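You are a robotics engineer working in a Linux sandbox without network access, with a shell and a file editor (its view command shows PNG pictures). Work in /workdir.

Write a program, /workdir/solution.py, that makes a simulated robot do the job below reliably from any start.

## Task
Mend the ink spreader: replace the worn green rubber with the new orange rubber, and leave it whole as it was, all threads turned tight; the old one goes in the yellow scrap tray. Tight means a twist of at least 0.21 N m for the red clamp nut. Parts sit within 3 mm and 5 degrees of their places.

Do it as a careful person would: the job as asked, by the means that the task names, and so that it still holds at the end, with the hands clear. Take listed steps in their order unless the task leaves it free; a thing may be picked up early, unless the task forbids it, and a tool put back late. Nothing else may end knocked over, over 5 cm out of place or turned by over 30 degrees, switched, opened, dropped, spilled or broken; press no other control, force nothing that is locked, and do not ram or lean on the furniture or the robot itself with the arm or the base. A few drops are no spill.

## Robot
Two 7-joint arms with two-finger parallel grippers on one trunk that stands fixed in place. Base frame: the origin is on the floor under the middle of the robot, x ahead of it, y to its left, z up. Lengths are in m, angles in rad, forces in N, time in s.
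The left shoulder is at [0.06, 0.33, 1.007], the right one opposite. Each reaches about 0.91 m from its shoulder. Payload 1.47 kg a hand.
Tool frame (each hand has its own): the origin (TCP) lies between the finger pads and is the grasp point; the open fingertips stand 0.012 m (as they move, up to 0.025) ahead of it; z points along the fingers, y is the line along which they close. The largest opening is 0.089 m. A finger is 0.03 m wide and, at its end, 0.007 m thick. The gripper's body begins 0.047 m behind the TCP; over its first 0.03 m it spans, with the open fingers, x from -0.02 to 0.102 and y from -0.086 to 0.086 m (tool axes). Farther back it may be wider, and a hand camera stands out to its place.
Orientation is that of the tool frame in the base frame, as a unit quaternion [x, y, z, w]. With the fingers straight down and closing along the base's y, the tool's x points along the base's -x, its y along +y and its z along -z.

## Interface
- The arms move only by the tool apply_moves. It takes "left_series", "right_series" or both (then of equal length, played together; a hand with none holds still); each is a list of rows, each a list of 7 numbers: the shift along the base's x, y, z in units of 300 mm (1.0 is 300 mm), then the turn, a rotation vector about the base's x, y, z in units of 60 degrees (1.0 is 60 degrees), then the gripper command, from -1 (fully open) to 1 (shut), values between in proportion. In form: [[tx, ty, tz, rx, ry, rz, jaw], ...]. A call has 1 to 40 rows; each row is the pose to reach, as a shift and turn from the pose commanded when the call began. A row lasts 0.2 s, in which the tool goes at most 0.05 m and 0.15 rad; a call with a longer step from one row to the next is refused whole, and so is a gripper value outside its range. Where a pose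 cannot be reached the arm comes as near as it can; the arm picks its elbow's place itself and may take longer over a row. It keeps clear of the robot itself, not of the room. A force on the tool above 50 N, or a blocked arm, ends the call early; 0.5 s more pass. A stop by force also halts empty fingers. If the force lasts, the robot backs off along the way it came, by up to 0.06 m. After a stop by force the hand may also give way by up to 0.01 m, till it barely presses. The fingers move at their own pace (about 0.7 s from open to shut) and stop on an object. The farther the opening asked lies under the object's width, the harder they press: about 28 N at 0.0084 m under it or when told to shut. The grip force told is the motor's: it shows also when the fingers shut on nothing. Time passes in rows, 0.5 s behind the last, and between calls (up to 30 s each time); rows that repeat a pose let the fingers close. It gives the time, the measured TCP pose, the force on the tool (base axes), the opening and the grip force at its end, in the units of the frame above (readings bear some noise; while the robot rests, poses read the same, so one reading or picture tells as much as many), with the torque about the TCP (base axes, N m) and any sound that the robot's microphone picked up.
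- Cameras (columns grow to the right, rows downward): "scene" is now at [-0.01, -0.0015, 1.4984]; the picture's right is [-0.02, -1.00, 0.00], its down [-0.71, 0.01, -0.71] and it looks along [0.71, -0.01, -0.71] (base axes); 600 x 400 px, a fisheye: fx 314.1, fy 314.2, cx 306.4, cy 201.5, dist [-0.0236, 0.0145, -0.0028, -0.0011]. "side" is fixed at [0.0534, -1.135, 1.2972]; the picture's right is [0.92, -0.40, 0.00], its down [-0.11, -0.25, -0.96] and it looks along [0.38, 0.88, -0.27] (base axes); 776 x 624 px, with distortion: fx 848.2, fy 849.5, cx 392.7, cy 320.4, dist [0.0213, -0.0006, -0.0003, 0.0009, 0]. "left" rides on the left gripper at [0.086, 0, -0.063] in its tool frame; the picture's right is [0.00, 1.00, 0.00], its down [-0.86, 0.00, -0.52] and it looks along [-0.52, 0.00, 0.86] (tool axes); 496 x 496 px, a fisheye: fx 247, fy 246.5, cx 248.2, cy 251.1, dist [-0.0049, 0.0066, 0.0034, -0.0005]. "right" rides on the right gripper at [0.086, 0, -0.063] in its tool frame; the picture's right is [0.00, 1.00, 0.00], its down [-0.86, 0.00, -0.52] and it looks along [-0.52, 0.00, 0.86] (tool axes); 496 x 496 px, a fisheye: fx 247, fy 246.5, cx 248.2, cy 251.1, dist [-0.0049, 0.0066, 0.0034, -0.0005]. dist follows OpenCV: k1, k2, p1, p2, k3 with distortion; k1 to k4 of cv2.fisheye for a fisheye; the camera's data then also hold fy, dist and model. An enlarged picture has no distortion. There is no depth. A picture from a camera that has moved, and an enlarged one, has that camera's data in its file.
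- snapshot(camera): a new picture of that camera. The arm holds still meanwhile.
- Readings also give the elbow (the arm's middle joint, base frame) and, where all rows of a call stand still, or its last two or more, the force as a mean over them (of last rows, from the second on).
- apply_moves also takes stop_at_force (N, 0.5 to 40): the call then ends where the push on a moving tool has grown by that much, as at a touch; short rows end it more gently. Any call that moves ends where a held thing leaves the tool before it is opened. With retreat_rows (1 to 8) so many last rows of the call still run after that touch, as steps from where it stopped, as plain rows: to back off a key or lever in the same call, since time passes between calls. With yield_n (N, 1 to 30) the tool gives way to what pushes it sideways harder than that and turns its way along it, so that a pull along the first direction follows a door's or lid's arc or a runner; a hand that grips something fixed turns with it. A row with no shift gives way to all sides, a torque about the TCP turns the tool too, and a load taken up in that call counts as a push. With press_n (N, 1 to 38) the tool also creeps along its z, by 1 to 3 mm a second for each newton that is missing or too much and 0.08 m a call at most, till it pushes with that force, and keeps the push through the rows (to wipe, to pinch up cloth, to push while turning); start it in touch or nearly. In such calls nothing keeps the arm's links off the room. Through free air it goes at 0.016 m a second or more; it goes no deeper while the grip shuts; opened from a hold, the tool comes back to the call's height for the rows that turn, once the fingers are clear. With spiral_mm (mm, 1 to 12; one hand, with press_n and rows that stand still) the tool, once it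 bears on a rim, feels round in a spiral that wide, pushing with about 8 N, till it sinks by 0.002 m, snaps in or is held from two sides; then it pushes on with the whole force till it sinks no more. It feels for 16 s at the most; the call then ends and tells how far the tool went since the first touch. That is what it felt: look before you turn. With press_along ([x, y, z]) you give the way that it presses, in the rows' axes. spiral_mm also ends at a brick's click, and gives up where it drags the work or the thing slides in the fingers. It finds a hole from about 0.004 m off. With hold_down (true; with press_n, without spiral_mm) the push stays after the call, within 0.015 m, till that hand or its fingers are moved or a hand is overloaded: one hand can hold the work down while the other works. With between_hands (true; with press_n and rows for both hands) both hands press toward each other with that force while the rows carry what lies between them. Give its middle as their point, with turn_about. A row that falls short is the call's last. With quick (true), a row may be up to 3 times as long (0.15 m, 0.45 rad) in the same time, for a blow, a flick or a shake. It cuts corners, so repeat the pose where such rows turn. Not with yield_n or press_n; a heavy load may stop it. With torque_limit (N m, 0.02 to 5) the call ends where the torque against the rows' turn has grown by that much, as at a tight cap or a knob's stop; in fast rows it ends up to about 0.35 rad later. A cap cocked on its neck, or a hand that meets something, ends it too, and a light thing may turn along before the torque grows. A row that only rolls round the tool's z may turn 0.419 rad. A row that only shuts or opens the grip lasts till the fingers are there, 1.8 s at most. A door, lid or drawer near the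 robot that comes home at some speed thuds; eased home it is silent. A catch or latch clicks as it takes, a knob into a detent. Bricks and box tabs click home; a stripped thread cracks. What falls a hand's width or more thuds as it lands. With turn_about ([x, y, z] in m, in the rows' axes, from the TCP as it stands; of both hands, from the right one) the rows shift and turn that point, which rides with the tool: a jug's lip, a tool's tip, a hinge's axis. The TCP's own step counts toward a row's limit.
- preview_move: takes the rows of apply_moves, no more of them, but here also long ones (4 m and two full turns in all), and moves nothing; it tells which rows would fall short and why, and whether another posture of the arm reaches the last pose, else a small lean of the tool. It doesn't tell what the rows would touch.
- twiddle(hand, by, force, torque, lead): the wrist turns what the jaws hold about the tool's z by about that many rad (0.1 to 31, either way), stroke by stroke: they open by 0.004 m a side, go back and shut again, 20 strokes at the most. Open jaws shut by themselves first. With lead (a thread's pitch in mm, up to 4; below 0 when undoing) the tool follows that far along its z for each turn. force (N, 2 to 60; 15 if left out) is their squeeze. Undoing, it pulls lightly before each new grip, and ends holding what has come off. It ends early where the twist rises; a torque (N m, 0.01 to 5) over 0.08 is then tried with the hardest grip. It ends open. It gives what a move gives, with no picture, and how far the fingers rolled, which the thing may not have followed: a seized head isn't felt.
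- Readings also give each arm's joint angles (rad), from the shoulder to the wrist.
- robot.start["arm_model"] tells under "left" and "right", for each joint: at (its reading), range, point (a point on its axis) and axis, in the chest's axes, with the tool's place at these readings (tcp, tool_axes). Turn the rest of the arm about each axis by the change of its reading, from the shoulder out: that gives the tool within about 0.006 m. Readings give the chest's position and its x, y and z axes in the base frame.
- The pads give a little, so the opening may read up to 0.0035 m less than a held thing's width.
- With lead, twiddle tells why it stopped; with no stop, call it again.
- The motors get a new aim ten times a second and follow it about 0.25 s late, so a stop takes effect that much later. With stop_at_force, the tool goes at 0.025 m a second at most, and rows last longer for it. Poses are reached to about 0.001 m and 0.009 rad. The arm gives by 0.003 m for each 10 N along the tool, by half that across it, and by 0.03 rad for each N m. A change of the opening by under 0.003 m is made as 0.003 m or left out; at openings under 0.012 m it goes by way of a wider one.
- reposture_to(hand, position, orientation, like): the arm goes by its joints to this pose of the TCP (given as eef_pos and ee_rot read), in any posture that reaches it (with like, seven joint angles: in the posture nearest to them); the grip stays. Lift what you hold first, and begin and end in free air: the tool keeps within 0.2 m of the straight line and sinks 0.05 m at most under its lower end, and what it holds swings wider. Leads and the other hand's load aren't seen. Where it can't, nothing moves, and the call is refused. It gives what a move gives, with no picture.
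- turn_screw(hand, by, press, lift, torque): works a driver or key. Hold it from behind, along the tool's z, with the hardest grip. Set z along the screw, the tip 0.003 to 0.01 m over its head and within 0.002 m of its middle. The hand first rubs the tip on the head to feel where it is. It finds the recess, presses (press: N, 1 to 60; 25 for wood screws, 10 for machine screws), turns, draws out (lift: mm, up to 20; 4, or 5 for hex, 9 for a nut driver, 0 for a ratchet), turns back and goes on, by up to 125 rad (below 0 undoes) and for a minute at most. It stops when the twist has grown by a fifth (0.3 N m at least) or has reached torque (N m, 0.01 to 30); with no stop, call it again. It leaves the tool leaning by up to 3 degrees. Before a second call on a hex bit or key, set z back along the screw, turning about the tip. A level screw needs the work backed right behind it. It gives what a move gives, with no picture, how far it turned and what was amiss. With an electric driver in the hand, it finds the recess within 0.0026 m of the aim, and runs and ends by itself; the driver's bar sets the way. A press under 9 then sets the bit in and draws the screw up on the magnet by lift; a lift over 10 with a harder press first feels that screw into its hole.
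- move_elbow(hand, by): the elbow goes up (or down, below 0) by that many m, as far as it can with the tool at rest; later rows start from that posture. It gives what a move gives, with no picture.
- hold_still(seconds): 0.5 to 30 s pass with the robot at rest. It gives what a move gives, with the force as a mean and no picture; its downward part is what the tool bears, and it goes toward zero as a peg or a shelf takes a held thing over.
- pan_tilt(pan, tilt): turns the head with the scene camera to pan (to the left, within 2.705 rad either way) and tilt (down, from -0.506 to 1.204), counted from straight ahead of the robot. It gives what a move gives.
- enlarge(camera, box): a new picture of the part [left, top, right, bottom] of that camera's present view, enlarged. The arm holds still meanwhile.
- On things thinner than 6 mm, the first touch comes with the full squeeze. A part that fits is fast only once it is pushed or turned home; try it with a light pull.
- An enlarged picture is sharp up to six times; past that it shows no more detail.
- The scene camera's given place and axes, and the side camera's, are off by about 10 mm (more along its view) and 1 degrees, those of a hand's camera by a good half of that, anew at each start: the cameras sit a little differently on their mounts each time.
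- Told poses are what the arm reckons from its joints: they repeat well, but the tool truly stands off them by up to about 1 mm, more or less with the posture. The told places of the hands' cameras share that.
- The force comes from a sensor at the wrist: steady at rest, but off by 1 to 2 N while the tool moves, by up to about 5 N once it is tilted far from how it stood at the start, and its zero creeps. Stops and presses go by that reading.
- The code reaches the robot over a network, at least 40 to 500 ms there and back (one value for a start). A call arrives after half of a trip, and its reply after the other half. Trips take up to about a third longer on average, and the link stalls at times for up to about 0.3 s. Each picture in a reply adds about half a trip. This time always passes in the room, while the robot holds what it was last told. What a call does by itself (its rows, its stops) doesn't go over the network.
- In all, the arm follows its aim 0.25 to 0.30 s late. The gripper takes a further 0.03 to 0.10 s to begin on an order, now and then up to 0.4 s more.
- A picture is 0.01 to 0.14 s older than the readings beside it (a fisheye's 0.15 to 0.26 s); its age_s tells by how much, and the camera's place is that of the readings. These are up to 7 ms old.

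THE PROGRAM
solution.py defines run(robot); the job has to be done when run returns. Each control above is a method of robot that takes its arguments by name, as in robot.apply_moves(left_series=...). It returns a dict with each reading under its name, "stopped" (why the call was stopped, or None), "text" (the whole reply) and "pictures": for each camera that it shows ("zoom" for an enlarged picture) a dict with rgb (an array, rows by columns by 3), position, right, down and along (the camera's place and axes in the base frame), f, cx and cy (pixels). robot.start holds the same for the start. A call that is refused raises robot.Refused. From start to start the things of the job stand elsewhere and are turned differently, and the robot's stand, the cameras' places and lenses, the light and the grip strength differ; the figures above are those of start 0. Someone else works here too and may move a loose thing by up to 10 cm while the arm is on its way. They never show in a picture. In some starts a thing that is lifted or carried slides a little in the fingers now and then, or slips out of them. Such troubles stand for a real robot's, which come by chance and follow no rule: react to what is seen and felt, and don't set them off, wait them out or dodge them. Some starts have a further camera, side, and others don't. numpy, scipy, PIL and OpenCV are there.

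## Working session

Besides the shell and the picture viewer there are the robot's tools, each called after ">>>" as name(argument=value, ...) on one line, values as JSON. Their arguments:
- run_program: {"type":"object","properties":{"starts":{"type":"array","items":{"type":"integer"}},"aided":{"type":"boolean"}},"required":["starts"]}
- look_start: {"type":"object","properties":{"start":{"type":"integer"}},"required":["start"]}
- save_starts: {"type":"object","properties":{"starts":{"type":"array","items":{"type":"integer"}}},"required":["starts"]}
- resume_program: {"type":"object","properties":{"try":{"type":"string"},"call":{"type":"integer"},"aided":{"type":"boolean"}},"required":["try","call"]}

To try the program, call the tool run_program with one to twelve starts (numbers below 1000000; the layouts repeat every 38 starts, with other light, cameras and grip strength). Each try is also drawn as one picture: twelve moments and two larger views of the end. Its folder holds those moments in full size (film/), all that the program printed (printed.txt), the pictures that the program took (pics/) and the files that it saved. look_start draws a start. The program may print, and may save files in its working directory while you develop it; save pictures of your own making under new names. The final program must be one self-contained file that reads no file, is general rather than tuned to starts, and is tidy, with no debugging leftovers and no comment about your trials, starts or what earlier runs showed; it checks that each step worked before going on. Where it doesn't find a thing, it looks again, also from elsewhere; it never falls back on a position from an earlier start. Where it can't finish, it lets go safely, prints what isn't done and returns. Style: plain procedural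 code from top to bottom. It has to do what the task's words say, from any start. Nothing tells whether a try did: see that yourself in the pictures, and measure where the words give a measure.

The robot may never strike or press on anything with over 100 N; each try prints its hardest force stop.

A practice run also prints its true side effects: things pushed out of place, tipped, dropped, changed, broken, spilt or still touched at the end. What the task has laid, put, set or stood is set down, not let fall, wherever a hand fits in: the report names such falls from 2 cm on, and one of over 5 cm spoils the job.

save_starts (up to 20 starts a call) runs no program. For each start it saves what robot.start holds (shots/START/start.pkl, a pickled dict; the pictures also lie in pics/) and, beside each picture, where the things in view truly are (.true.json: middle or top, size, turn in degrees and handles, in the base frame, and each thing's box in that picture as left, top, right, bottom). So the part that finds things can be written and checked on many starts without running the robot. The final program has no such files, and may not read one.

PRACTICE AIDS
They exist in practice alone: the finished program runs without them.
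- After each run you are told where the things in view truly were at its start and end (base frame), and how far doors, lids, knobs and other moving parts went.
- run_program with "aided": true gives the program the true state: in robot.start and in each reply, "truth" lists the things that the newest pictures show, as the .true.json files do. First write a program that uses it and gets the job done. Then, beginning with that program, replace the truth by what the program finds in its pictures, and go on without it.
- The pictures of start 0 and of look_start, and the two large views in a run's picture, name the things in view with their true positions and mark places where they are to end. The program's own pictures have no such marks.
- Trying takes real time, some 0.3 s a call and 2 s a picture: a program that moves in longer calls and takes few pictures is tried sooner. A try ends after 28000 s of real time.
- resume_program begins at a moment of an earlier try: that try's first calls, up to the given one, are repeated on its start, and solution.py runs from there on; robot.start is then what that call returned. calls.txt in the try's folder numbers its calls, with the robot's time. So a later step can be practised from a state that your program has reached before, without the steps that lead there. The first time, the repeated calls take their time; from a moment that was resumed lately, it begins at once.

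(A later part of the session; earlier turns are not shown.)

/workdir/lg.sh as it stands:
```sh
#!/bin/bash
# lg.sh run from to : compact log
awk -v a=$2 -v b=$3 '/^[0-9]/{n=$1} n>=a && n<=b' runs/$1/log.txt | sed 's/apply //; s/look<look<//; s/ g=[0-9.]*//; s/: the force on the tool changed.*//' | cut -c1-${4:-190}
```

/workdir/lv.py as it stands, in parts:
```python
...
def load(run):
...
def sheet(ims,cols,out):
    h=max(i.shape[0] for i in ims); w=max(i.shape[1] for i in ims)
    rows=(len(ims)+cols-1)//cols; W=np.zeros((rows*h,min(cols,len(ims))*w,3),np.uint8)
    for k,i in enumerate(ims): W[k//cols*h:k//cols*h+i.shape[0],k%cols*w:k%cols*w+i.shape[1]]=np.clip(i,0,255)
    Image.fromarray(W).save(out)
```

>>> run_program(starts=[812,813,814,815,816,817,818,819,820,821,822,823], aided=true)

```text
start 812: the program ran to its end; ended at 585 s after 375 calls; force stops 0; side effects: none; picture: runs/032_start812/film.png
truly, at the start (base frame, m): spreader holder middle [0.543, -0.097, 0.868], turned -89.0 degrees; new orange rubber middle [0.547, 0.172, 0.87], turned -87.0 degrees; clamp bar middle [0.507, -0.098, 0.871], turned -89.0 degrees; red clamp nut middle [0.505, -0.026, 0.881], turned -89.0 degrees; red clamp nut middle [0.508, -0.17, 0.881], turned -89.0 degrees; worn green rubber middle [0.498, -0.098, 0.862], turned -89.0 degrees; scrap top [0.572, -0.394, 0.854], turned -94.0 degrees; rubber stock board middle [0.547, 0.172, 0.858], turned -87.0 degrees; yellow scrap tray middle [0.572, -0.394, 0.862], turned -94.0 degrees
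truly, at the end (base frame, m): spreader holder middle [0.541, -0.099, 0.868], turned -88.0 degrees; new orange rubber middle [0.497, -0.101, 0.862], turned -88.0 degrees; clamp bar middle [0.505, -0.1, 0.871], turned -88.0 degrees; red clamp nut middle [0.565, -0.013, 0.856], turned -156.0 degrees; red clamp nut middle [0.57, -0.183, 0.856], turned -46.0 degrees; worn green rubber middle [0.57, -0.395, 0.858], turned -95.0 degrees; scrap top [0.572, -0.394, 0.854], turned -94.0 degrees; yellow scrap tray middle [0.572, -0.394, 0.862], turned -94.0 degrees; rubber stock board middle [0.548, 0.172, 0.858], turned -88.0 degrees; small squeegee middle [0.737, 0.52, 0.884], turned -90.0 degrees; first near wing screw middle [0.388, -0.746, 0.875], turned to 0.0 degrees (shut 0.0, open 180.0); first near register stop middle [0.392, -0.746, 0.843], slid to 0.0 (shut -0.04, open 0.04); front panel of the first station middle [0.627, -0.732, 0.85], its own corners [[0.588, -0.575, 0.85], [0.584, -0.875, 0.85], [0.69, -0.899, 0.85], [0.702, -0.581, 0.85]], 100% lying open
truly, parts that move: first near register stop slides from -40 (shut) to 40 (open) mm: 0 at the start, 0 to 0 on the way, 0 at the end; first near wing screw turns from 0 (shut) to 180 (open) degrees: 0 at the start, 0 to 0 on the way, 0 at the end
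Trouble: the views of the left camera do not agree.
Trouble: the clamp bar slipped from the fingers.
Trouble: the new rubber slipped from the fingers.
Trouble: the clamp bar slipped from the fingers.
Not done: put the left nut on; put the right nut on; tighten the nuts; slide the spreader back; see that the spreader is whole.

start 813: the program ran to its end; ended at 715 s after 453 calls; force stops 0; side effects: none; picture: runs/032_start813/film.png
truly, at the start (base frame, m): spreader holder middle [0.547, -0.004, 0.868], turned -104.0 degrees; new orange rubber middle [0.495, 0.271, 0.87], turned -89.0 degrees; clamp bar middle [0.512, 0.005, 0.871], turned -104.0 degrees; red clamp nut middle [0.529, 0.075, 0.881], turned -104.0 degrees; red clamp nut middle [0.495, -0.065, 0.881], turned -104.0 degrees; worn green rubber middle [0.503, 0.007, 0.862], turned -104.0 degrees; scrap top [0.518, -0.293, 0.854], turned -84.0 degrees; yellow scrap tray middle [0.518, -0.293, 0.862], turned -84.0 degrees; rubber stock board middle [0.495, 0.271, 0.858], turned -89.0 degrees
truly, at the end (base frame, m): spreader holder middle [0.542, -0.003, 0.868], turned -105.0 degrees; new orange rubber middle [0.498, 0.009, 0.862], turned -105.0 degrees; clamp bar middle [0.507, 0.007, 0.871], turned -105.0 degrees; red clamp nut middle [0.59, 0.073, 0.856], turned 145.0 degrees; red clamp nut middle [0.55, -0.093, 0.856], turned -87.0 degrees; worn green rubber middle [0.517, -0.295, 0.858], turned -85.0 degrees; scrap top [0.518, -0.293, 0.854], turned -84.0 degrees; yellow scrap tray middle [0.518, -0.293, 0.862], turned -84.0 degrees; rubber stock board middle [0.494, 0.271, 0.858], turned -89.0 degrees; first near wing screw middle [0.338, -0.646, 0.875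], turned to 0.0 degrees (shut 0.0, open 180.0); front panel of the first station middle [0.577, -0.632, 0.85], its own corners [[0.538, -0.475, 0.85], [0.534, -0.775, 0.85], [0.64, -0.799, 0.85], [0.652, -0.481, 0.85]], 100% lying open; first near register stop middle [0.342, -0.646, 0.843], slid to 0.0 (shut -0.04, open 0.04); small squeegee middle [0.687, 0.62, 0.884], turned -90.0 degrees; middle panel of the first station middle [0.739, -0.647, 0.85], its own corners [[0.7, -0.492, 0.85], [0.697, -0.79, 0.85], [0.801, -0.81, 0.85], [0.814, -0.5, 0.85]], 100% lying open
truly, parts that move: first near wing screw turns from 0 (shut) to 180 (open) degrees: 0 at the start, 0 to 0 on the way, 0 at the end; first near register stop slides from -40 (shut) to 40 (open) mm: 0 at the start, 0 to 0 on the way, 0 at the end
Trouble: the clamp bar slipped from the fingers.
Trouble: the worn rubber slipped from the fingers.
Trouble: the new rubber slipped from the fingers.
Trouble: the clamp bar slipped from the fingers.
Not done: put the left nut on; put the right nut on; tighten the nuts; slide the spreader back; see that the spreader is whole.

start 814: the program ran to its end; ended at 543 s after 352 calls; force stops 0; side effects: none; picture: runs/032_start814/film.png
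truly, at the start (base frame, m): spreader holder middle [0.669, -0.085, 0.868], turned -140.0 degrees; new orange rubber middle [0.66, 0.235, 0.87], turned -80.0 degrees; clamp bar middle [0.645, -0.057, 0.871], turned -140.0 degrees; red clamp nut middle [0.7, -0.01, 0.881], turned -140.0 degrees; red clamp nut middle [0.59, -0.104, 0.881], turned -140.0 degrees; worn green rubber middle [0.639, -0.05, 0.862], turned -140.0 degrees; scrap top [0.652, -0.35, 0.854], turned -90.0 degrees; rubber stock board middle [0.66, 0.235, 0.858], turned -80.0 degrees
truly, at the end (base frame, m): spreader holder middle [0.638, -0.054, 0.868], turned -87.0 degrees; new orange rubber middle [0.593, -0.056, 0.862], turned -87.0 degrees; clamp bar middle [0.602, -0.056, 0.871], turned -87.0 degrees; red clamp nut middle [0.66, 0.03, 0.856], turned -179.0 degrees; red clamp nut middle [0.666, -0.137, 0.856], turned -44.0 degrees; worn green rubber middle [0.651, -0.352, 0.858], turned -91.0 degrees; scrap top [0.652, -0.35, 0.854], turned -90.0 degrees; yellow scrap tray middle [0.652, -0.35, 0.862], turned -90.0 degrees; rubber stock board middle [0.66, 0.235, 0.858], turned -80.0 degrees; first near wing screw middle [0.488, -0.696, 0.875], turned to 0.0 degrees (shut 0.0, open 180.0); first near register stop middle [0.492, -0.696, 0.843], slid to 0.0 (shut -0.04, open 0.04)
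truly, parts that move: first near wing screw turns from 0 (shut) to 180 (open) degrees: 0 at the start, 0 to 0 on the way, 0 at the end; first near register stop slides from -40 (shut) to 40 (open) mm: 0 at the start, 0 to 0 on the way, 0 at the end
Trouble: the worn rubber slipped from the fingers.
Trouble: the new rubber slipped from the fingers.
Not done: put the left nut on; put the right nut on; tighten the nuts; slide the spreader back; see that the spreader is whole.

start 815: the program ran to its end; ended at 558 s after 362 calls; force stops 0; side effects: none; picture: runs/032_start815/film.png
truly, at the start (base frame, m): spreader holder middle [0.639, 0.025, 0.868], turned -97.0 degrees; new orange rubber middle [0.634, 0.325, 0.87], turned -99.0 degrees; clamp bar middle [0.603, 0.029, 0.871], turned -97.0 degrees; red clamp nut middle [0.612, 0.101, 0.881], turned -97.0 degrees; red clamp nut middle [0.594, -0.042, 0.881], turned -97.0 degrees; worn green rubber middle [0.594, 0.03, 0.862], turned -97.0 degrees; scrap top [0.652, -0.25, 0.854], turned -90.0 degrees; yellow scrap tray middle [0.652, -0.25, 0.862], turned -90.0 degrees; rubber stock board middle [0.634, 0.325, 0.858], turned -99.0 degrees
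truly, at the end (base frame, m): spreader holder middle [0.638, 0.024, 0.868], turned -97.0 degrees; new orange rubber middle [0.593, 0.029, 0.862], turned -97.0 degrees; clamp bar middle [0.601, 0.028, 0.871], turned -97.0 degrees; red clamp nut middle [0.673, 0.106, 0.856], turned 152.0 degrees; red clamp nut middle [0.653, -0.062, 0.856], turned -75.0 degrees; worn green rubber middle [0.653, -0.248, 0.858], turned -90.0 degrees; scrap top [0.652, -0.25, 0.854], turned -90.0 degrees; rubber stock board middle [0.635, 0.325, 0.858], turned -99.0 degrees; first near wing screw middle [0.488, -0.596, 0.875], turned to 0.0 degrees (shut 0.0, open 180.0); first near register stop middle [0.492, -0.596, 0.843], slid to 0.0 (shut -0.04, open 0.04); yellow scrap tray middle [0.652, -0.25, 0.862], turned -90.0 degrees; front panel of the first station middle [0.727, -0.582, 0.85], its own corners [[0.688, -0.425, 0.85], [0.684, -0.725, 0.85], [0.79, -0.749, 0.85], [0.802, -0.431, 0.85]], 100% lying open
truly, parts that move: first near wing screw turns from 0 (shut) to 180 (open) degrees: 0 at the start, 0 to 0 on the way, 0 at the end; first near register stop slides from -40 (shut) to 40 (open) mm: 0 at the start, 0 to 0 on the way, 0 at the end
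Trouble: the clamp bar slipped from the fingers.
Trouble: the new rubber slipped from the fingers.
Trouble: the clamp bar slipped from the fingers.
Not done: put the left nut on; put the right nut on; tighten the nuts; slide the spreader back; see that the spreader is whole.

start 816: the program ran to its end; ended at 701 s after 439 calls; force stops 0; side effects: none; picture: runs/032_start816/film.png
truly, at the start (base frame, m): spreader holder middle [0.526, 0.007, 0.868], turned -82.0 degrees; new orange rubber middle [0.51, 0.287, 0.87], turned -103.0 degrees; clamp bar middle [0.49, 0.002, 0.871], turned -82.0 degrees; red clamp nut middle [0.48, 0.073, 0.881], turned -82.0 degrees; red clamp nut middle [0.5, -0.069, 0.881], turned -82.0 degrees; worn green rubber middle [0.481, 0.001, 0.862], turned -82.0 degrees; scrap top [0.481, -0.28, 0.854], turned -89.0 degrees; yellow scrap tray middle [0.481, -0.28, 0.862], turned -89.0 degrees; rubber stock board middle [0.51, 0.287, 0.858], turned -103.0 degrees
truly, at the end (base frame, m): spreader holder middle [0.524, 0.009, 0.868], turned -81.0 degrees; new orange rubber middle [0.48, 0.003, 0.862], turned -81.0 degrees; clamp bar middle [0.488, 0.004, 0.871], turned -81.0 degrees; red clamp nut middle [0.536, 0.095, 0.856], turned -161.0 degrees; red clamp nut middle [0.561, -0.074, 0.856], turned -39.0 degrees; worn green rubber middle [0.48, -0.283, 0.858], turned -90.0 degrees; scrap top [0.481, -0.28, 0.854], turned -89.0 degrees; yellow scrap tray middle [0.481, -0.28, 0.862], turned -89.0 degrees; rubber stock board middle [0.51, 0.287, 0.858], turned -103.0 degrees; first near wing screw middle [0.338, -0.646, 0.875], turned to 0.0 degrees (shut 0.0, open 180.0); front panel of the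 first station middle [0.577, -0.632, 0.85], its own corners [[0.538, -0.475, 0.85], [0.534, -0.775, 0.85], [0.64, -0.799, 0.85], [0.652, -0.481, 0.85]], 100% lying open; first near register stop middle [0.342, -0.646, 0.843], slid to 0.0 (shut -0.04, open 0.04); small squeegee middle [0.687, 0.62, 0.884], turned -90.0 degrees; middle panel of the first station middle [0.739, -0.647, 0.85], its own corners [[0.7, -0.492, 0.85], [0.697, -0.79, 0.85], [0.801, -0.81, 0.85], [0.814, -0.5, 0.85]], 100% lying open
truly, parts that move: first near wing screw turns from 0 (shut) to 180 (open) degrees: 0 at the start, 0 to 0 on the way, 0 at the end; first near register stop slides from -40 (shut) to 40 (open) mm: 0 at the start, 0 to 0 on the way, 0 at the end
Trouble: the worn rubber slipped from the fingers.
Trouble: the worn rubber sticks.
Trouble: the worn rubber sticks.
Trouble: the worn rubber sticks.
Trouble: the worn rubber sticks.
Trouble: the clamp bar slipped from the fingers.
Trouble: the clamp bar does not sit square in the fingers.
Not done: put the left nut on; put the right nut on; tighten the nuts; slide the spreader back; see that the spreader is whole.

start 817: the program ran to its end; ended at 583 s after 389 calls; force stops 0; side effects: none; picture: runs/032_start817/film.png
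truly, at the start (base frame, m): spreader holder middle [0.613, 0.046, 0.868], turned -72.0 degrees; new orange rubber middle [0.622, 0.34, 0.87], turned -82.0 degrees; clamp bar middle [0.579, 0.035, 0.871], turned -72.0 degrees; red clamp nut middle [0.556, 0.103, 0.881], turned -72.0 degrees; red clamp nut middle [0.602, -0.034, 0.881], turned -72.0 degrees; worn green rubber middle [0.57, 0.032, 0.862], turned -72.0 degrees; scrap top [0.609, -0.237, 0.854], turned -91.0 degrees; yellow scrap tray middle [0.609, -0.237, 0.862], turned -91.0 degrees
truly, at the end (base frame, m): spreader holder middle [0.61, 0.047, 0.868], turned -71.0 degrees; new orange rubber middle [0.566, 0.032, 0.862], turned -71.0 degrees; clamp bar middle [0.576, 0.035, 0.871], turned -71.0 degrees; red clamp nut middle [0.61, 0.134, 0.856], turned -151.0 degrees; red clamp nut middle [0.664, -0.027, 0.856], turned -21.0 degrees; worn green rubber middle [0.609, -0.242, 0.858], turned -90.0 degrees; scrap top [0.611, -0.237, 0.854], turned -91.0 degrees; rubber stock board middle [0.622, 0.34, 0.858], turned -82.0 degrees; first near wing screw middle [0.438, -0.596, 0.875], turned to 0.0 degrees (shut 0.0, open 180.0); yellow scrap tray middle [0.611, -0.237, 0.862], turned -91.0 degrees; first near register stop middle [0.442, -0.596, 0.843], slid to 0.0 (shut -0.04, open 0.04); front panel of the first station middle [0.677, -0.582, 0.85], its own corners [[0.638, -0.425, 0.85], [0.634, -0.725, 0.85], [0.74, -0.749, 0.85], [0.752, -0.431, 0.85]], 100% lying open
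truly, parts that move: first near wing screw turns from 0 (shut) to 180 (open) degrees: 0 at the start, 0 to 0 on the way, 0 at the end; first near register stop slides from -40 (shut) to 40 (open) mm: 0 at the start, 0 to 0 on the way, 0 at the end
Trouble: the clamp bar slipped from the fingers.
Trouble: the worn rubber slipped from the fingers.
Trouble: the clamp bar slipped from the fingers.
Not done: put the left nut on; put the right nut on; tighten the nuts; slide the spreader back; see that the spreader is whole.

start 818: the program ran to its end; ended at 496 s after 328 calls; force stops 0; side effects: none; picture: runs/032_start818/film.png
truly, at the start (base frame, m): spreader holder middle [0.653, 0.096, 0.868], turned -80.0 degrees; new orange rubber middle [0.589, 0.374, 0.87], turned -100.0 degrees; clamp bar middle [0.617, 0.09, 0.871], turned -80.0 degrees; red clamp nut middle [0.605, 0.161, 0.881], turned -80.0 degrees; red clamp nut middle [0.63, 0.019, 0.881], turned -80.0 degrees; worn green rubber middle [0.609, 0.089, 0.862], turned -80.0 degrees; scrap top [0.603, -0.19, 0.854], turned -84.0 degrees; yellow scrap tray middle [0.603, -0.19, 0.862], turned -84.0 degrees; rubber stock board middle [0.589, 0.374, 0.858], turned -100.0 degrees
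truly, at the end (base frame, m): spreader holder middle [0.614, 0.09, 0.868], turned -89.0 degrees; new orange rubber middle [0.57, 0.09, 0.862], turned -88.0 degrees; clamp bar middle [0.578, 0.09, 0.871], turned -88.0 degrees; red clamp nut middle [0.64, 0.177, 0.856], turned 159.0 degrees; red clamp nut middle [0.642, 0.006, 0.856], turned -68.0 degrees; worn green rubber middle [0.604, -0.191, 0.858], turned -82.0 degrees; scrap top [0.603, -0.19, 0.854], turned -84.0 degrees; rubber stock board middle [0.59, 0.373, 0.858], turned -100.0 degrees; first near wing screw middle [0.438, -0.546, 0.875], turned to 0.0 degrees (shut 0.0, open 180.0); first near register stop middle [0.443, -0.546, 0.843], slid to 0.0 (shut -0.04, open 0.04); yellow scrap tray middle [0.603, -0.19, 0.862], turned -84.0 degrees; front panel of the first station middle [0.677, -0.532, 0.85], its own corners [[0.638, -0.374, 0.85], [0.634, -0.675, 0.85], [0.74, -0.699, 0.85], [0.752, -0.38, 0.85]], 100% lying open
truly, parts that move: first near wing screw turns from 0 (shut) to 180 (open) degrees: 0 at the start, 0 to 0 on the way, 0 at the end; first near register stop slides from -40 (shut) to 40 (open) mm: 0 at the start, 0 to 0 on the way, 0 at the end
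Trouble: the new rubber slipped from the fingers.
Not done: put the left nut on; put the right nut on; tighten the nuts; slide the spreader back; see that the spreader is whole.

start 819: the program ran to its end; ended at 1645 s after 401 calls; force stops 0; side effects: none; picture: runs/032_start819/film.png
truly, at the start (base frame, m): spreader holder middle [0.705, -0.053, 0.868], turned -58.0 degrees; new orange rubber middle [0.662, 0.23, 0.87], turned -95.0 degrees; clamp bar middle [0.673, -0.072, 0.871], turned -58.0 degrees; red clamp nut middle [0.636, -0.011, 0.881], turned -58.0 degrees; red clamp nut middle [0.711, -0.134, 0.881], turned -58.0 degrees; worn green rubber middle [0.666, -0.077, 0.862], turned -58.0 degrees; scrap top [0.66, -0.341, 0.854], turned -90.0 degrees; yellow scrap tray middle [0.66, -0.341, 0.862], turned -90.0 degrees; rubber stock board middle [0.662, 0.23, 0.858], turned -95.0 degrees
truly, at the end (base frame, m): spreader holder middle [0.627, -0.074, 0.868], turned -90.0 degrees; new orange rubber middle [0.662, 0.23, 0.87], turned -95.0 degrees; clamp bar middle [0.651, -0.074, 0.876], turned -90.0 degrees; red clamp nut middle [0.653, 0.011, 0.856], turned -179.0 degrees; red clamp nut middle [0.65, -0.16, 0.856], turned -47.0 degrees; worn green rubber middle [0.576, -0.082, 0.882], turned -90.0 degrees; scrap top [0.66, -0.341, 0.854], turned -90.0 degrees; yellow scrap tray middle [0.66, -0.341, 0.862], turned -90.0 degrees; rubber stock board middle [0.662, 0.23, 0.858], turned -95.0 degrees; first near wing screw middle [0.488, -0.696, 0.875], turned to 0.0 degrees (shut 0.0, open 180.0); first near register stop middle [0.492, -0.696, 0.843], slid to 0.0 (shut -0.04, open 0.04)
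truly, parts that move: first near register stop slides from -40 (shut) to 40 (open) mm: 0 at the start, 0 to 0 on the way, 0 at the end; first near wing screw turns from 0 (shut) to 180 (open) degrees: 0 at the start, 0 to 0 on the way, 0 at the end
Trouble: the clamp bar slipped from the fingers.
Trouble: the worn rubber slipped from the fingers.
Trouble: the worn rubber is not to be seen.
Trouble: the worn rubber is not to be seen.
Trouble: the worn rubber is not to be seen.
Trouble: the worn rubber is not to be seen.
Trouble: the worn rubber is not to be seen.
Trouble: the worn rubber is not to be seen.
Trouble: the worn rubber is not to be seen.
Trouble: the worn rubber is not to be seen.
Trouble: the worn rubber is not to be seen.
Not done: put the worn rubber in the scrap tray; put the new rubber on; put the clamp bar on; put the left nut on; put the right nut on; tighten the nuts; slide the spreader back; see that the spreader is whole.

start 820: the program ran to its end; ended at 829 s after 444 calls; force stops 0; side effects: none; picture: runs/032_start820/film.png
truly, at the start (base frame, m): spreader holder middle [0.521, -0.082, 0.868], turned -92.0 degrees; new orange rubber middle [0.546, 0.242, 0.87], turned -96.0 degrees; clamp bar middle [0.485, -0.081, 0.871], turned -92.0 degrees; red clamp nut middle [0.488, -0.009, 0.881], turned -92.0 degrees; red clamp nut middle [0.482, -0.153, 0.881], turned -92.0 degrees; worn green rubber middle [0.476, -0.08, 0.862], turned -92.0 degrees; scrap top [0.552, -0.35, 0.854], turned -90.0 degrees; rubber stock board middle [0.546, 0.242, 0.858], turned -96.0 degrees; yellow scrap tray middle [0.552, -0.35, 0.862], turned -90.0 degrees
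truly, at the end (base frame, m): spreader holder middle [0.516, -0.085, 0.868], turned -93.0 degrees; new orange rubber middle [0.471, -0.082, 0.862], turned -93.0 degrees; clamp bar middle [0.48, -0.083, 0.871], turned -93.0 degrees; red clamp nut middle [0.547, 0.003, 0.856], turned -172.0 degrees; red clamp nut middle [0.54, -0.168, 0.856], turned -58.0 degrees; worn green rubber middle [0.549, -0.353, 0.858], turned -90.0 degrees; scrap top [0.552, -0.35, 0.854], turned -90.0 degrees; yellow scrap tray middle [0.552, -0.35, 0.862], turned -90.0 degrees; rubber stock board middle [0.546, 0.241, 0.858], turned -96.0 degrees; first near wing screw middle [0.388, -0.696, 0.875], turned to 0.0 degrees (shut 0.0, open 180.0); first near register stop middle [0.392, -0.696, 0.843], slid to 0.0 (shut -0.04, open 0.04); small squeegee middle [0.737, 0.57, 0.884], turned -90.0 degrees; front panel of the first station middle [0.627, -0.682, 0.85], its own corners [[0.588, -0.525, 0.85], [0.584, -0.825, 0.85], [0.69, -0.849, 0.85], [0.702, -0.531, 0.85]], 100% lying open
truly, parts that move: first near wing screw turns from 0 (shut) to 180 (open) degrees: 0 at the start, 0 to 0 on the way, 0 at the end; first near register stop slides from -40 (shut) to 40 (open) mm: 0 at the start, 0 to 0 on the way, 0 at the end
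Trouble: the new rubber slipped from the fingers.
Trouble: the new rubber does not lie in its place.
Trouble: the clamp bar slipped from the fingers.
Not done: put the left nut on; put the right nut on; tighten the nuts; slide the spreader back; see that the spreader is whole.

start 821: the program ran to its end; ended at 660 s after 373 calls; force stops 0; side effects: none; picture: runs/032_start821/film.png
truly, at the start (base frame, m): spreader holder middle [0.703, 0.042, 0.868], turned -113.0 degrees; new orange rubber middle [0.662, 0.323, 0.87], turned -99.0 degrees; clamp bar middle [0.669, 0.057, 0.871], turned -113.0 degrees; red clamp nut middle [0.697, 0.123, 0.881], turned -113.0 degrees; red clamp nut middle [0.641, -0.01, 0.881], turned -113.0 degrees; worn green rubber middle [0.661, 0.06, 0.862], turned -113.0 degrees; scrap top [0.656, -0.241, 0.854], turned -86.0 degrees; yellow scrap tray middle [0.656, -0.241, 0.862], turned -86.0 degrees; rubber stock board middle [0.662, 0.323, 0.858], turned -99.0 degrees
truly, at the end (base frame, m): spreader holder middle [0.627, 0.057, 0.868], turned -93.0 degrees; new orange rubber middle [0.582, 0.06, 0.862], turned -93.0 degrees; clamp bar middle [0.59, 0.059, 0.871], turned -93.0 degrees; red clamp nut middle [0.659, 0.142, 0.856], turned 160.0 degrees; red clamp nut middle [0.659, -0.028, 0.856], turned -66.0 degrees; worn green rubber middle [0.654, -0.243, 0.858], turned -85.0 degrees; scrap top [0.656, -0.241, 0.854], turned -86.0 degrees; first near wing screw middle [0.488, -0.596, 0.875], turned to 0.0 degrees (shut 0.0, open 180.0); rubber stock board middle [0.662, 0.323, 0.858], turned -99.0 degrees; first near register stop middle [0.492, -0.596, 0.843], slid to 0.0 (shut -0.04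, open 0.04); yellow scrap tray middle [0.656, -0.241, 0.862], turned -86.0 degrees; front panel of the first station middle [0.727, -0.582, 0.85], its own corners [[0.688, -0.425, 0.85], [0.684, -0.725, 0.85], [0.79, -0.749, 0.85], [0.802, -0.431, 0.85]], 100% lying open
truly, parts that move: first near wing screw turns from 0 (shut) to 180 (open) degrees: 0 at the start, 0 to 0 on the way, 0 at the end; first near register stop slides from -40 (shut) to 40 (open) mm: 0 at the start, 0 to 0 on the way, 0 at the end
Trouble: the worn rubber slipped from the fingers.
Trouble: the new rubber slipped from the fingers.
Trouble: the clamp bar slipped from the fingers.
Not done: put the left nut on; put the right nut on; tighten the nuts; slide the spreader back; see that the spreader is whole.

start 822: the program ran to its end; ended at 1558 s after 570 calls; force stops 0; side effects: none; picture: runs/032_start822/film.png
truly, at the start (base frame, m): spreader holder middle [0.726, 0.09, 0.868], turned -97.0 degrees; new orange rubber middle [0.643, 0.372, 0.87], turned -93.0 degrees; clamp bar middle [0.69, 0.095, 0.871], turned -97.0 degrees; red clamp nut middle [0.698, 0.166, 0.881], turned -97.0 degrees; red clamp nut middle [0.681, 0.023, 0.881], turned -97.0 degrees; worn green rubber middle [0.681, 0.096, 0.862], turned -97.0 degrees; scrap top [0.631, -0.186, 0.854], turned -88.0 degrees; rubber stock board middle [0.643, 0.372, 0.858], turned -93.0 degrees; yellow scrap tray middle [0.631, -0.186, 0.862], turned -88.0 degrees
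truly, at the end (base frame, m): spreader holder middle [0.61, 0.098, 0.868], turned -86.0 degrees; new orange rubber middle [0.643, 0.372, 0.87], turned -93.0 degrees; clamp bar middle [0.634, 0.1, 0.876], turned -86.0 degrees; red clamp nut middle [0.636, 0.18, 0.856], turned 158.0 degrees; red clamp nut middle [0.638, 0.011, 0.856], turned -66.0 degrees; worn green rubber middle [0.562, 0.063, 0.874], turned -86.0 degrees; scrap top [0.631, -0.186, 0.854], turned -88.0 degrees; first near wing screw middle [0.488, -0.546, 0.875], turned to 0.0 degrees (shut 0.0, open 180.0); first near register stop middle [0.492, -0.546, 0.843], slid to 0.0 (shut -0.04, open 0.04); rubber stock board middle [0.643, 0.372, 0.858], turned -93.0 degrees; yellow scrap tray middle [0.631, -0.186, 0.862], turned -88.0 degrees; front panel of the first station middle [0.727, -0.532, 0.85], its own corners [[0.688, -0.375, 0.85], [0.684, -0.675, 0.85], [0.79, -0.699, 0.85], [0.802, -0.381, 0.85]], 100% lying open
truly, parts that move: first near wing screw turns from 0 (shut) to 180 (open) degrees: 0 at the start, 0 to 0 on the way, 0 at the end; first near register stop slides from -40 (shut) to 40 (open) mm: 0 at the start, 0 to 0 on the way, 0 at the end
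Trouble: the worn rubber slipped from the fingers.
Trouble: the worn rubber cannot be measured.
Trouble: the worn rubber cannot be measured.
Trouble: the worn rubber cannot be measured.
Trouble: the worn rubber cannot be measured.
Trouble: the worn rubber cannot be measured.
Trouble: the worn rubber cannot be measured.
Trouble: the worn rubber cannot be measured.
Trouble: the worn rubber cannot be measured.
Trouble: the worn rubber cannot be measured.
Not done: put the worn rubber in the scrap tray; put the new rubber on; put the clamp bar on; put the left nut on; put the right nut on; tighten the nuts; slide the spreader back; see that the spreader is whole.

start 823: the program ran to its end; ended at 611 s after 351 calls; force stops 0; side effects: none; picture: runs/032_start823/film.png
truly, at the start (base frame, m): spreader holder middle [0.537, 0.073, 0.868], turned -93.0 degrees; new orange rubber middle [0.533, 0.378, 0.87], turned -105.0 degrees; clamp bar middle [0.501, 0.075, 0.871], turned -93.0 degrees; red clamp nut middle [0.505, 0.147, 0.881], turned -93.0 degrees; red clamp nut middle [0.497, 0.003, 0.881], turned -93.0 degrees; worn green rubber middle [0.492, 0.076, 0.862], turned -93.0 degrees; scrap top [0.567, -0.198, 0.854], turned -86.0 degrees; yellow scrap tray middle [0.567, -0.198, 0.862], turned -86.0 degrees; rubber stock board middle [0.533, 0.378, 0.858], turned -105.0 degrees
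truly, at the end (base frame, m): spreader holder middle [0.531, 0.073, 0.868], turned -95.0 degrees; new orange rubber middle [0.486, 0.077, 0.862], turned -95.0 degrees; clamp bar middle [0.495, 0.076, 0.871], turned -95.0 degrees; red clamp nut middle [0.565, 0.158, 0.856], turned 168.0 degrees; red clamp nut middle [0.557, -0.012, 0.856], turned -70.0 degrees; worn green rubber middle [0.567, -0.197, 0.858], turned -86.0 degrees; scrap top [0.567, -0.198, 0.854], turned -86.0 degrees; rubber stock board middle [0.533, 0.378, 0.858], turned -105.0 degrees; first near wing screw middle [0.388, -0.546, 0.875], turned to 0.0 degrees (shut 0.0, open 180.0); first near register stop middle [0.393, -0.546, 0.843], slid to 0.0 (shut -0.04, open 0.04); yellow scrap tray middle [0.567, -0.198, 0.862], turned -86.0 degrees; front panel of the first station middle [0.627, -0.532, 0.85], its own corners [[0.588, -0.374, 0.85], [0.584, -0.675, 0.85], [0.69, -0.699, 0.85], [0.702, -0.38, 0.85]], 100% lying open; middle panel of the first station middle [0.79, -0.547, 0.85], its own corners [[0.75, -0.391, 0.85], [0.747, -0.69, 0.85], [0.851, -0.71, 0.85], [0.864, -0.4, 0.85]], 100% lying open
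truly, parts that move: first near wing screw turns from 0 (shut) to 180 (open) degrees: 0 at the start, 0 to 0 on the way, 0 at the end; first near register stop slides from -40 (shut) to 40 (open) mm: 0 at the start, 0 to 0 on the way, 0 at the end
Trouble: the worn rubber slipped from the fingers.
Trouble: the new rubber slipped from the fingers.
Trouble: the clamp bar slipped from the fingers.
Not done: put the left nut on; put the right nut on; tighten the nuts; slide the spreader back; see that the spreader is whole.
```

```bash
cd /workdir; for r in 819 822; do echo == $r; n=$(grep -n 'FUZZ drop the worn' runs/032_start$r/log.txt | cut -d: -f1); tail -n +$n runs/032_start$r/log.txt | grep -E '^##|truth:|pic[0-9]' | cut -c1-170 | head -32; done
```

```text
== 819
## FUZZ drop the worn rubber 0.0300
## PRINT Trouble: the worn rubber slipped from the fingers.
247 snaps look<look<locate_tray pic43
      truth: old [0.576, -0.082, 0.882] -90/90
## tray [ 0.658 -0.342 -0.   ] 0.8247
249 snaps look<look<locate_strip pic44
## on edge 0.8533 [ 0.5756 -0.0792  0.0034  0.906  -0.     -0.    ] [0.9722 0.5417    nan 0.0556]
251 snaps look<look<survey pic45
253 snaps look<look<survey pic46
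255 snaps look<look<survey pic47
257 snaps look<look<survey pic48
259 snaps look<look<survey pic49
261 snaps look<look<survey pic50
## PRINT Trouble: the worn rubber is not to be seen.
264 snaps look<look<locate_tray pic51
## tray [ 0.66 -0.34 -0.  ] 0.8301
266 snaps look<look<locate_strip pic52
## on edge 0.8817 [ 0.5768 -0.0775  0.0049  0.906   0.     -0.    ] [0.5139 0.125     nan 0.    ]
268 snaps look<look<survey pic53
270 snaps look<look<survey pic54
272 snaps look<look<survey pic55
274 snaps look<look<survey pic56
276 snaps look<look<survey pic57
278 snaps look<look<survey pic58
## PRINT Trouble: the worn rubber is not to be seen.
282 snaps look<look<locate_tray pic59
## tray [ 0.66  -0.342 -0.   ] 0.8298
284 snaps look<look<locate_strip pic60
## on edge 0.8646 [ 0.5767 -0.0771  0.0047  0.906  -0.0001  0.    ] [0.7778 0.2917    nan 0.8333]
286 snaps look<look<survey pic61
288 snaps look<look<survey pic62
290 snaps look<look<survey pic63
== 822
## FUZZ drop the worn rubber 0.1119
## PRINT Trouble: the worn rubber slipped from the fingers.
228 snaps look<look<locate_tray pic40
      truth: old [0.566, 0.063, 0.882] -86/72
## tray [ 0.63   -0.188   0.0436] 0.8431
230 snaps look<look<locate_strip pic41
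## on edge 0.7969 [ 0.5729  0.0634  0.0631  0.9049  0.0005 -0.    ] [0.9861 0.9306 1.     1.    ]
237 snaps look<look<locate_strip pic42
      truth: old [0.562, 0.063, 0.874] -86/68
## on edge 0.7185 [ 0.5707  0.074   0.0677  0.906  -0.0002  0.    ] [0.9306 0.875     nan 0.7778]
244 snaps look<look<locate_strip pic43
## on edge 0.7305 [ 0.5708  0.0738  0.0668  0.906  -0.0002  0.    ] [0.8889 0.8889    nan 0.1944]
251 snaps look<look<locate_strip pic44
## on edge 0.7272 [ 0.5708  0.0734  0.0671  0.906  -0.0001  0.    ] [0.9306 0.8889    nan 0.3611]
258 snaps look<look<locate_strip pic45
## on edge 0.7342 [ 0.5747  0.0158  0.069   0.906  -0.0182  0.    ] [0.6528 0.7917 0.3611 0.3611]
## PRINT Trouble: the worn rubber cannot be measured.
266 snaps look<look<locate_tray pic46
## tray [ 0.63   -0.188   0.0436] 0.8478
268 snaps look<look<locate_strip pic47
## on edge 0.7302 [ 0.5707  0.0735  0.0674  0.906  -0.0002  0.    ] [0.9306 0.9306    nan 0.1667]
275 snaps look<look<locate_strip pic48
## on edge 0.7470 [ 0.571   0.0734  0.0674  0.906  -0.0002  0.    ] [0.9306 0.8611    nan 0.1389]
282 snaps look<look<locate_strip pic49
## on edge 0.7386 [ 0.5711  0.073   0.0677  0.906  -0.0002  0.    ] [0.9167 0.9306    nan 0.3056]
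289 snaps look<look<locate_strip pic50
## on edge 0.7391 [ 0.5753  0.009   0.0686  0.906  -0.0029  0.    ] [0.7083 0.8333 0.3889 0.3056]
296 snaps look<look<locate_strip pic51
## on edge 0.7395 [ 0.5742  0.0231  0.0667  0.9061 -0.0077  0.    ] [0.7361 0.8333 0.4444 0.6111]
## PRINT Trouble: the worn rubber cannot be measured.
305 snaps look<look<locate_tray pic52
## tray [ 0.63   -0.188   0.0436] 0.8448
```

```bash
cd /workdir; cat S.py lv.py; ls runs/032_start819/pics | sed -n 40,60p
```

```text
# load the sources as a module, with note printing
import numpy as np
QUIET=[False]
def note(*a):
    if not QUIET[0]: print('##',*[np.array2string(x,precision=4,suppress_small=True) if isinstance(x,np.ndarray) else (f'{x:.4f}' if isinstance(x,float) else str(x)) for x in a])
for _f in 'a_base a_edges b_prep c_strips d_nuts e_main'.split():
    exec(compile(open(f'/workdir/src/{_f}.py').read(),f'src/{_f}.py','exec'))
import pickle, glob, os, numpy as np, cv2
from PIL import Image, ImageDraw
def load(run):
    vs = pickle.load(open(f'runs/{run}/views.pkl','rb'))
    fs = sorted([f for f in glob.glob(f'runs/{run}/pics/*.png') if not os.path.basename(f).startswith('000_')], key=lambda f:int(os.path.basename(f).split('_')[0]))
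    fs = fs[len(fs)-len(vs):] if len(fs) > len(vs) else fs
    assert len(fs)==len(vs), (len(fs), len(vs))
    for v,f in zip(vs,fs):
        v['file']=f; 
        if run.startswith('009') and v.get('dist') is not None: pass
        v['rgb']=np.asarray(Image.open(f).convert('RGB'),np.float32)
    return vs
def tp(v,name,off=0.0):
    t=[t for t in (v.get('truth') or []) if t['name']==name]
    if not t: return None
    t=t[0]; y=np.radians(t['yaw']+90)
    return np.array([t['centre'][0]+off*np.cos(y),t['centre'][1]+off*np.sin(y),y]), t['centre'][2]
def sheet(ims,cols,out):
    h=max(i.shape[0] for i in ims); w=max(i.shape[1] for i in ims)
    rows=(len(ims)+cols-1)//cols; W=np.zeros((rows*h,min(cols,len(ims))*w,3),np.uint8)
    for k,i in enumerate(ims): W[k//cols*h:k//cols*h+i.shape[0],k%cols*w:k%cols*w+i.shape[1]]=np.clip(i,0,255)
    Image.fromarray(W).save(out)
061_left.png
063_left.json
063_left.png
067_left.json
067_left.png
075_right.json
075_right.png
079_right.json
079_right.png
081_right.json
081_right.png
088_left.json
088_left.png
091_left.json
091_left.png
110_left.json
110_left.png
112_left.json
112_left.png
114_left.json
114_left.png
```

```bash
cd /workdir; python3 - <<'E'
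from lv import *
a=load('032_start819'); b=load('032_start822')
sheet([a[44]['rgb'],a[45]['rgb'],a[52]['rgb'],b[41]['rgb'],b[42]['rgb'],b[43]['rgb']],3,'viz/e.png')
E
./lg.sh 032_start822 230 244 200
```

```text
230 snaps locate_strip pic41
## on edge 0.7969 [ 0.5729  0.0634  0.0631  0.9049  0.0005 -0.    ] [0.9861 0.9306 1.     1.    ]
231 travel<draw_aside<locate_strip r t=503.9 p=[0.5729, 0.0636, 0.9496] yaw=-86.5 pit=0.2 F=[-0.6, -0.2, -0.4] T=[0.02, -0.09, 0.0] w=0.0 q=[0.9, 0.7, -0.4, 1.2, 0.3, 1.3, -1.1]
232 draw_aside<locate_strip<grip_strip r t=506.9 p=[0.5731, 0.0635, 0.9238] yaw=-86.5 pit=0.2 F=[-0.5, -0.1, -0.3] T=[0.01, -0.07, 0.0] w=0.0 q=[0.9, 0.7, -0.4, 1.2, 0.3, 1.3, -1.1]
233 set_jaws<release<draw_aside r t=508.3 p=[0.5732, 0.0634, 0.9239] yaw=-86.6 pit=0.2 F=[-0.5, -0.2, -0.1] T=[0.03, -0.08, 0.0] w=0.016 q=[0.9, 0.7, -0.4, 1.2, 0.3, 1.3, -1.1]
234 release<draw_aside<locate_strip r t=509.6 p=[0.5728, 0.0634, 0.9396] yaw=-86.5 pit=0.2 F=[-0.6, -0.4, -0.7] T=[0.04, -0.09, 0.02] w=0.016 q=[0.9, 0.7, -0.4, 1.2, 0.3, 1.3, -1.1]
235 travel<locate_strip<grip_strip r t=510.8 p=[0.5729, 0.0634, 0.9442] yaw=-86.6 pit=0.0 F=[-0.7, -0.3, -0.6] T=[0.04, -0.1, 0.0] w=0.016 q=[0.9, 0.7, -0.4, 1.2, 0.3, 1.3, -1.1]
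236 travel<locate_strip<grip_strip r t=512.6 p=[0.5833, 0.0231, 0.9713] yaw=-86.5 pit=-0.0 F=[-0.5, -0.1, -0.3] T=[0.01, -0.07, 0.01] w=0.0649 q=[0.9, 0.6, -0.4, 1.2, 0.2, 1.3, -1.2]
237 snaps locate_strip pic42
      truth: old [0.562, 0.063, 0.874] -86/68
## on edge 0.7185 [ 0.5707  0.074   0.0677  0.906  -0.0002  0.    ] [0.9306 0.875     nan 0.7778]
238 travel<draw_aside<locate_strip r t=525.9 p=[0.5708, 0.0743, 0.9502] yaw=-86.5 pit=0.1 F=[-0.6, -0.2, -0.3] T=[0.02, -0.09, 0.01] w=0.0 q=[0.9, 0.7, -0.4, 1.1, 0.3, 1.4, -1.1]
239 draw_aside<locate_strip<grip_strip r t=528.8 p=[0.5709, 0.0741, 0.9244] yaw=-86.5 pit=0.1 F=[-0.6, 0.1, -0.3] T=[-0.02, -0.1, 0.0] w=0.0 q=[0.9, 0.7, -0.4, 1.2, 0.3, 1.3, -1.1]
240 set_jaws<release<draw_aside r t=530.3 p=[0.5709, 0.0738, 0.9246] yaw=-86.5 pit=0.1 F=[-0.5, 0.1, -0.2] T=[-0.02, -0.08, 0.0] w=0.016 q=[0.9, 0.7, -0.4, 1.2, 0.3, 1.3, -1.1]
241 release<draw_aside<locate_strip r t=531.6 p=[0.5709, 0.0737, 0.9384] yaw=-86.6 pit=-0.1 F=[0.0, -0.6, -0.8] T=[0.06, -0.03, 0.01] w=0.016 q=[0.9, 0.7, -0.4, 1.2, 0.3, 1.3, -1.1]
242 travel<locate_strip<grip_strip r t=532.9 p=[0.571, 0.0741, 0.9448] yaw=-86.5 pit=-0.3 F=[-0.6, -0.3, -0.7] T=[0.03, -0.1, 0.01] w=0.016 q=[0.9, 0.7, -0.4, 1.1, 0.3, 1.3, -1.1]
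243 travel<locate_strip<grip_strip r t=534.8 p=[0.5837, 0.0231, 0.9712] yaw=-86.3 pit=-0.2 F=[-0.6, 0.1, -0.3] T=[-0.02, -0.1, 0.0] w=0.0655 q=[0.9, 0.6, -0.4, 1.2, 0.2, 1.4, -1.2]
244 snaps locate_strip pic43
## on edge 0.7305 [ 0.5708  0.0738  0.0668  0.906  -0.0002  0.    ] [0.8889 0.8889    nan 0.1944]
```

View /workdir/viz/e.png

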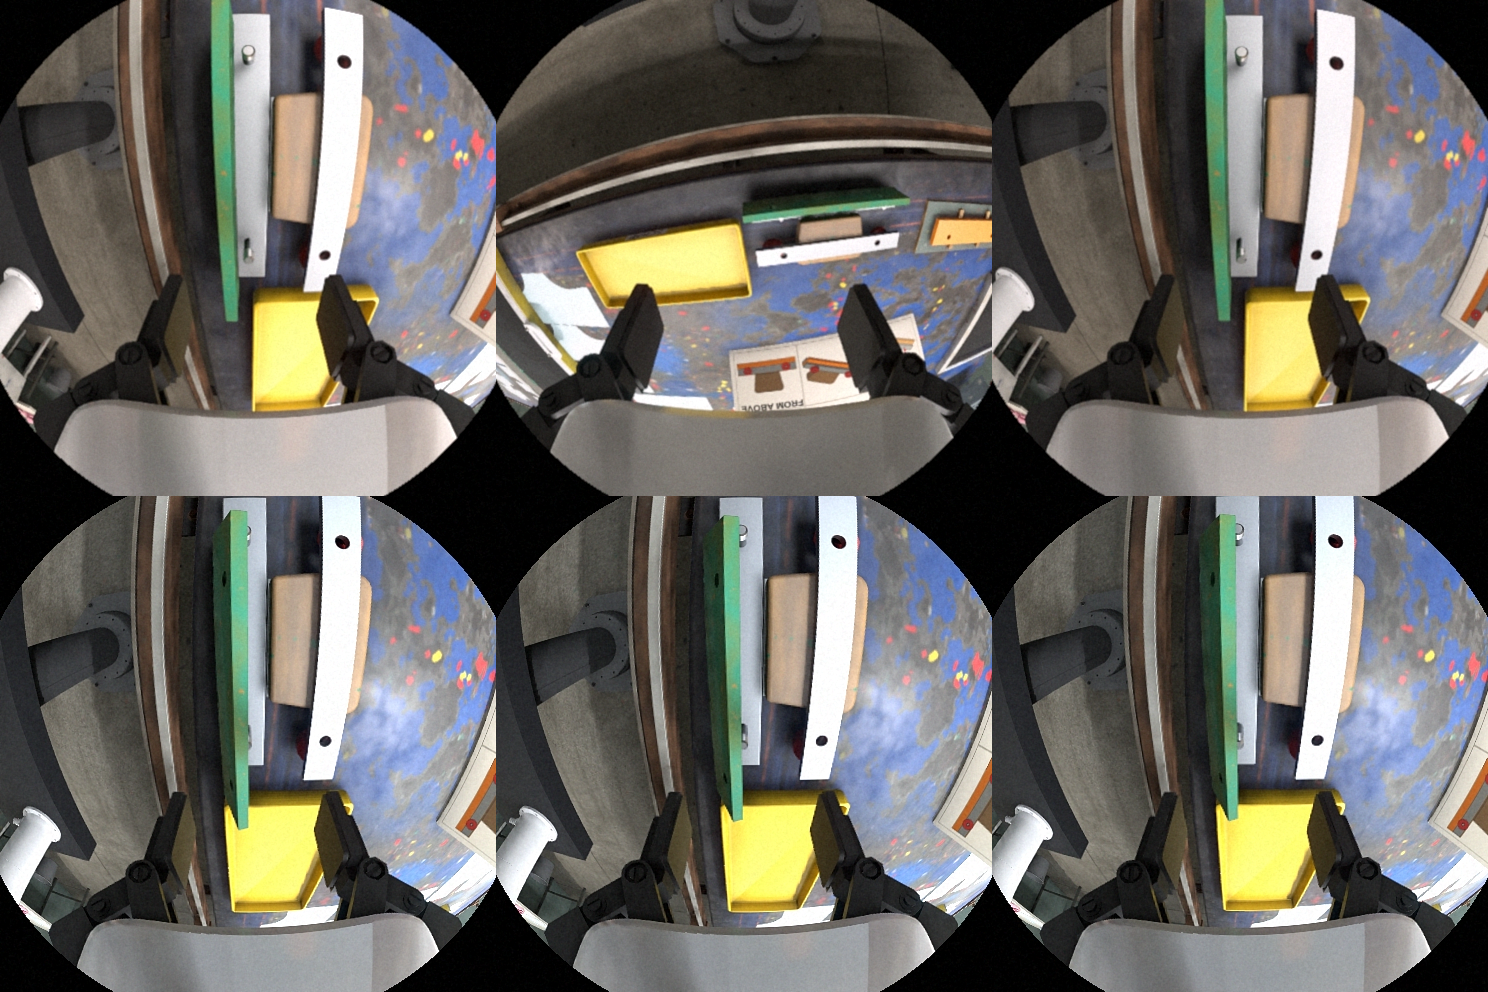

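```bash
cd /workdir; echo == 816; n=$(grep -n 'FUZZ drop the worn' runs/032_start816/log.txt | cut -d: -f1); tail -n +$n runs/032_start816/log.txt | grep -E '^##|truth:|pull<' | sed 's/ g=.*//; s/rest<pull<//' | cut -c1-170 | head -48; echo == 812; grep -E 'calib|STEP' runs/032_start812/log.txt | grep '##' | head -8
```

```text
== 816
## FUZZ drop the worn rubber 0.0051
## PRINT Trouble: the worn rubber slipped from the fingers.
      truth: old [0.479, 0.001, 0.873] -81/12
## tray [ 0.48  -0.284 -0.   ] 0.8222
## see the worn rubber 0.6392 [ 0.4872  0.0017  0.1522  0.8788 -0.0816  0.1722] [0.875  0.6667 1.     1.     0.5417 0.7083]
      truth: old [0.479, 0.001, 0.873] -81/11
## grip [-4.8378  1.1635 -2.8374 -3.4516  9.6791  0.044 ] [0.5694 0.7222    nan 0.5278    nan 0.4167]
223 hold_ take_strip r t=379.4 p=[0.4885, -0.0672, 0.901] yaw=-81.4 pit=-0.4 F=[0.6, 0.4, -2.9] T=[-0.41, 0.12, -0.02] w=0.0467
## PRINT Trouble: the worn rubber sticks.
## touch 0.0005
      truth: old [0.479, 0.002, 0.874] -81/12
## tray [ 0.48  -0.284 -0.   ] 0.8183
## see the worn rubber 0.6645 [ 0.4872  0.0027  0.1532  0.8787 -0.0859  0.1669] [0.875  0.7361 1.     0.9444 0.5833 0.7083]
      truth: old [0.479, 0.002, 0.874] -81/11
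## grip [-11.376    1.8419   5.6835  -6.8778  41.2802   0.0085] [0.2917 0.7778    nan 0.2778    nan 0.4167]
239 hold_ take_strip r t=402.1 p=[0.4891, -0.066, 0.9014] yaw=-81.2 pit=-0.3 F=[0.0, -0.3, -3.4] T=[-0.39, 0.16, -0.03] w=0.0467
## PRINT Trouble: the worn rubber sticks.
## touch 0.0000
      truth: holder [0.524, 0.009, 0.868] -81/0; bar [0.547, 0.013, 0.876] -81/0
## tray [ 0.48  -0.282 -0.   ] 0.8248
## see the worn rubber 0.6637 [ 0.4877  0.0029  0.1559  0.8793 -0.0745  0.1954] [0.8333 0.5972 1.     0.9444 0.75   0.625 ]
## see the worn rubber 0.6592 [ 0.4877  0.0029  0.156   0.8793 -0.075   0.1956] [0.8333 0.6111 1.     0.9444 0.75   0.625 ]
## see the worn rubber 0.6077 [ 0.4852  0.0064  0.1376  0.859   0.0045 -0.    ] [0.7361 0.2361 0.3056 0.2778 0.3333 0.625 ]
## see the worn rubber 0.6293 [ 0.4704  0.0004  3.2979  0.8765  0.0778 -0.1714] [0.5972 0.875  0.8889 0.9722 0.3333 0.5833]
## see the worn rubber 0.5723 [ 0.4878  0.0029  0.156   0.8793 -0.0745  0.1948] [0.8333 0.625  1.     0.9444 0.75   0.625 ]
## grip [-7.0675  1.4278  2.4648 -4.4088 16.7979  0.0281] [0.2778 0.7639    nan 0.4167    nan 0.375 ]
255 hold_ take_strip r t=438.0 p=[0.4897, -0.0652, 0.9002] yaw=-80.9 pit=-0.3 F=[-0.1, -0.1, -3.6] T=[-0.45, 0.15, -0.01] w=0.0467
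## PRINT Trouble: the worn rubber sticks.
## touch 0.0003
      truth: bar [0.548, 0.013, 0.876] -81/0
## tray [ 0.48  -0.282 -0.   ] 0.8209
## see the worn rubber 0.6752 [ 0.4885  0.0029  0.1567  0.8794 -0.079   0.1768] [0.8333 0.6806 1.     0.9444 0.625  0.5417]
## see the worn rubber 0.6617 [ 0.4885  0.0029  0.1568  0.8795 -0.0791  0.1782] [0.8472 0.6806 1.     0.9444 0.5833 0.5417]
## see the worn rubber 0.6095 [0.4846 0.0091 0.115  0.844  0.0765 0.0832] [0.2917 0.4028 0.4444 0.5833 0.6667 0.5417]
## see the worn rubber 0.6326 [ 0.471  -0.0003  3.2979  0.876   0.0742 -0.1912] [0.6806 0.8194 0.8889 1.     0.5833 0.2917]
## see the worn rubber 0.5761 [ 0.471  -0.      3.2984  0.8759  0.0783 -0.1872] [0.6389 0.8194 0.9722 1.     0.5833 0.25  ]
      truth: old [0.48, 0.003, 0.874] -81/12
## grip [-5.8556  0.9089 -1.1918 -4.4683 18.1269  0.0622] [0.4028 0.75      nan 0.3611    nan 0.4167]
271 hold_ take_strip r t=473.7 p=[0.4905, -0.0656, 0.9014] yaw=-81.0 pit=0.0 F=[0.2, 0.4, -3.5] T=[-0.44, 0.21, -0.01] w=0.0467
## PRINT Trouble: the worn rubber sticks.
## touch 0.0004
      truth: old [0.48, 0.002, 0.862] -81/0
## tray [ 0.48  -0.284 -0.   ] 0.8218
## see the worn rubber 0.6586 [ 0.4897  0.0023  0.1552  0.8669 -0.0016 -0.    ] [0.875  0.9722 1.     1.     0.625  0.7083]
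      truth: holder [0.525, 0.01, 0.868] -81/0; old [0.48, 0.002, 0.863] -81/0
## grip [ 1.4874  0.2537  1.3412  0.4964 -6.2761  0.0358] [0.5972 0.6528    nan 1.        nan 0.6667]
288 hold_ take_strip r t=497.8 p=[0.4912, -0.0664, 0.8891] yaw=-81.1 pit=0.0 F=[0.2, -0.1, -1.0] T=[-0.06, 0.0, -0.02] w=0.0464
290 hold_ take_strip r t=501.2 p=[0.4918, -0.0667, 0.9192] yaw=-81.1 pit=0.0 F=[0.2, 0.1, -0.7] T=[-0.09, 0.0, -0.01] w=0.0464
== 812
## STEP calibrate the first camera 4 6.3000
## calib 12 [ -1.9572   1.7258  -1.7233   8.3422   0.8927  -0.6213  -1.1864 506.1126
## STEP bring the spreader within reach 16 21.5000
## STEP feel its height with the first hand 19 26.0000
## STEP calibrate the second camera 24 36.3000
## calib 12 [ -0.9918   0.9635 -14.9251   7.4777 -17.9006  -6.5634  -0.5788 507.3339
## calib 12 [  0.665   -0.1376 -16.0501   8.0262  -7.4241  -3.8481   0.7889 506.5114
## STEP feel its height with the second hand 53 77.3000
```

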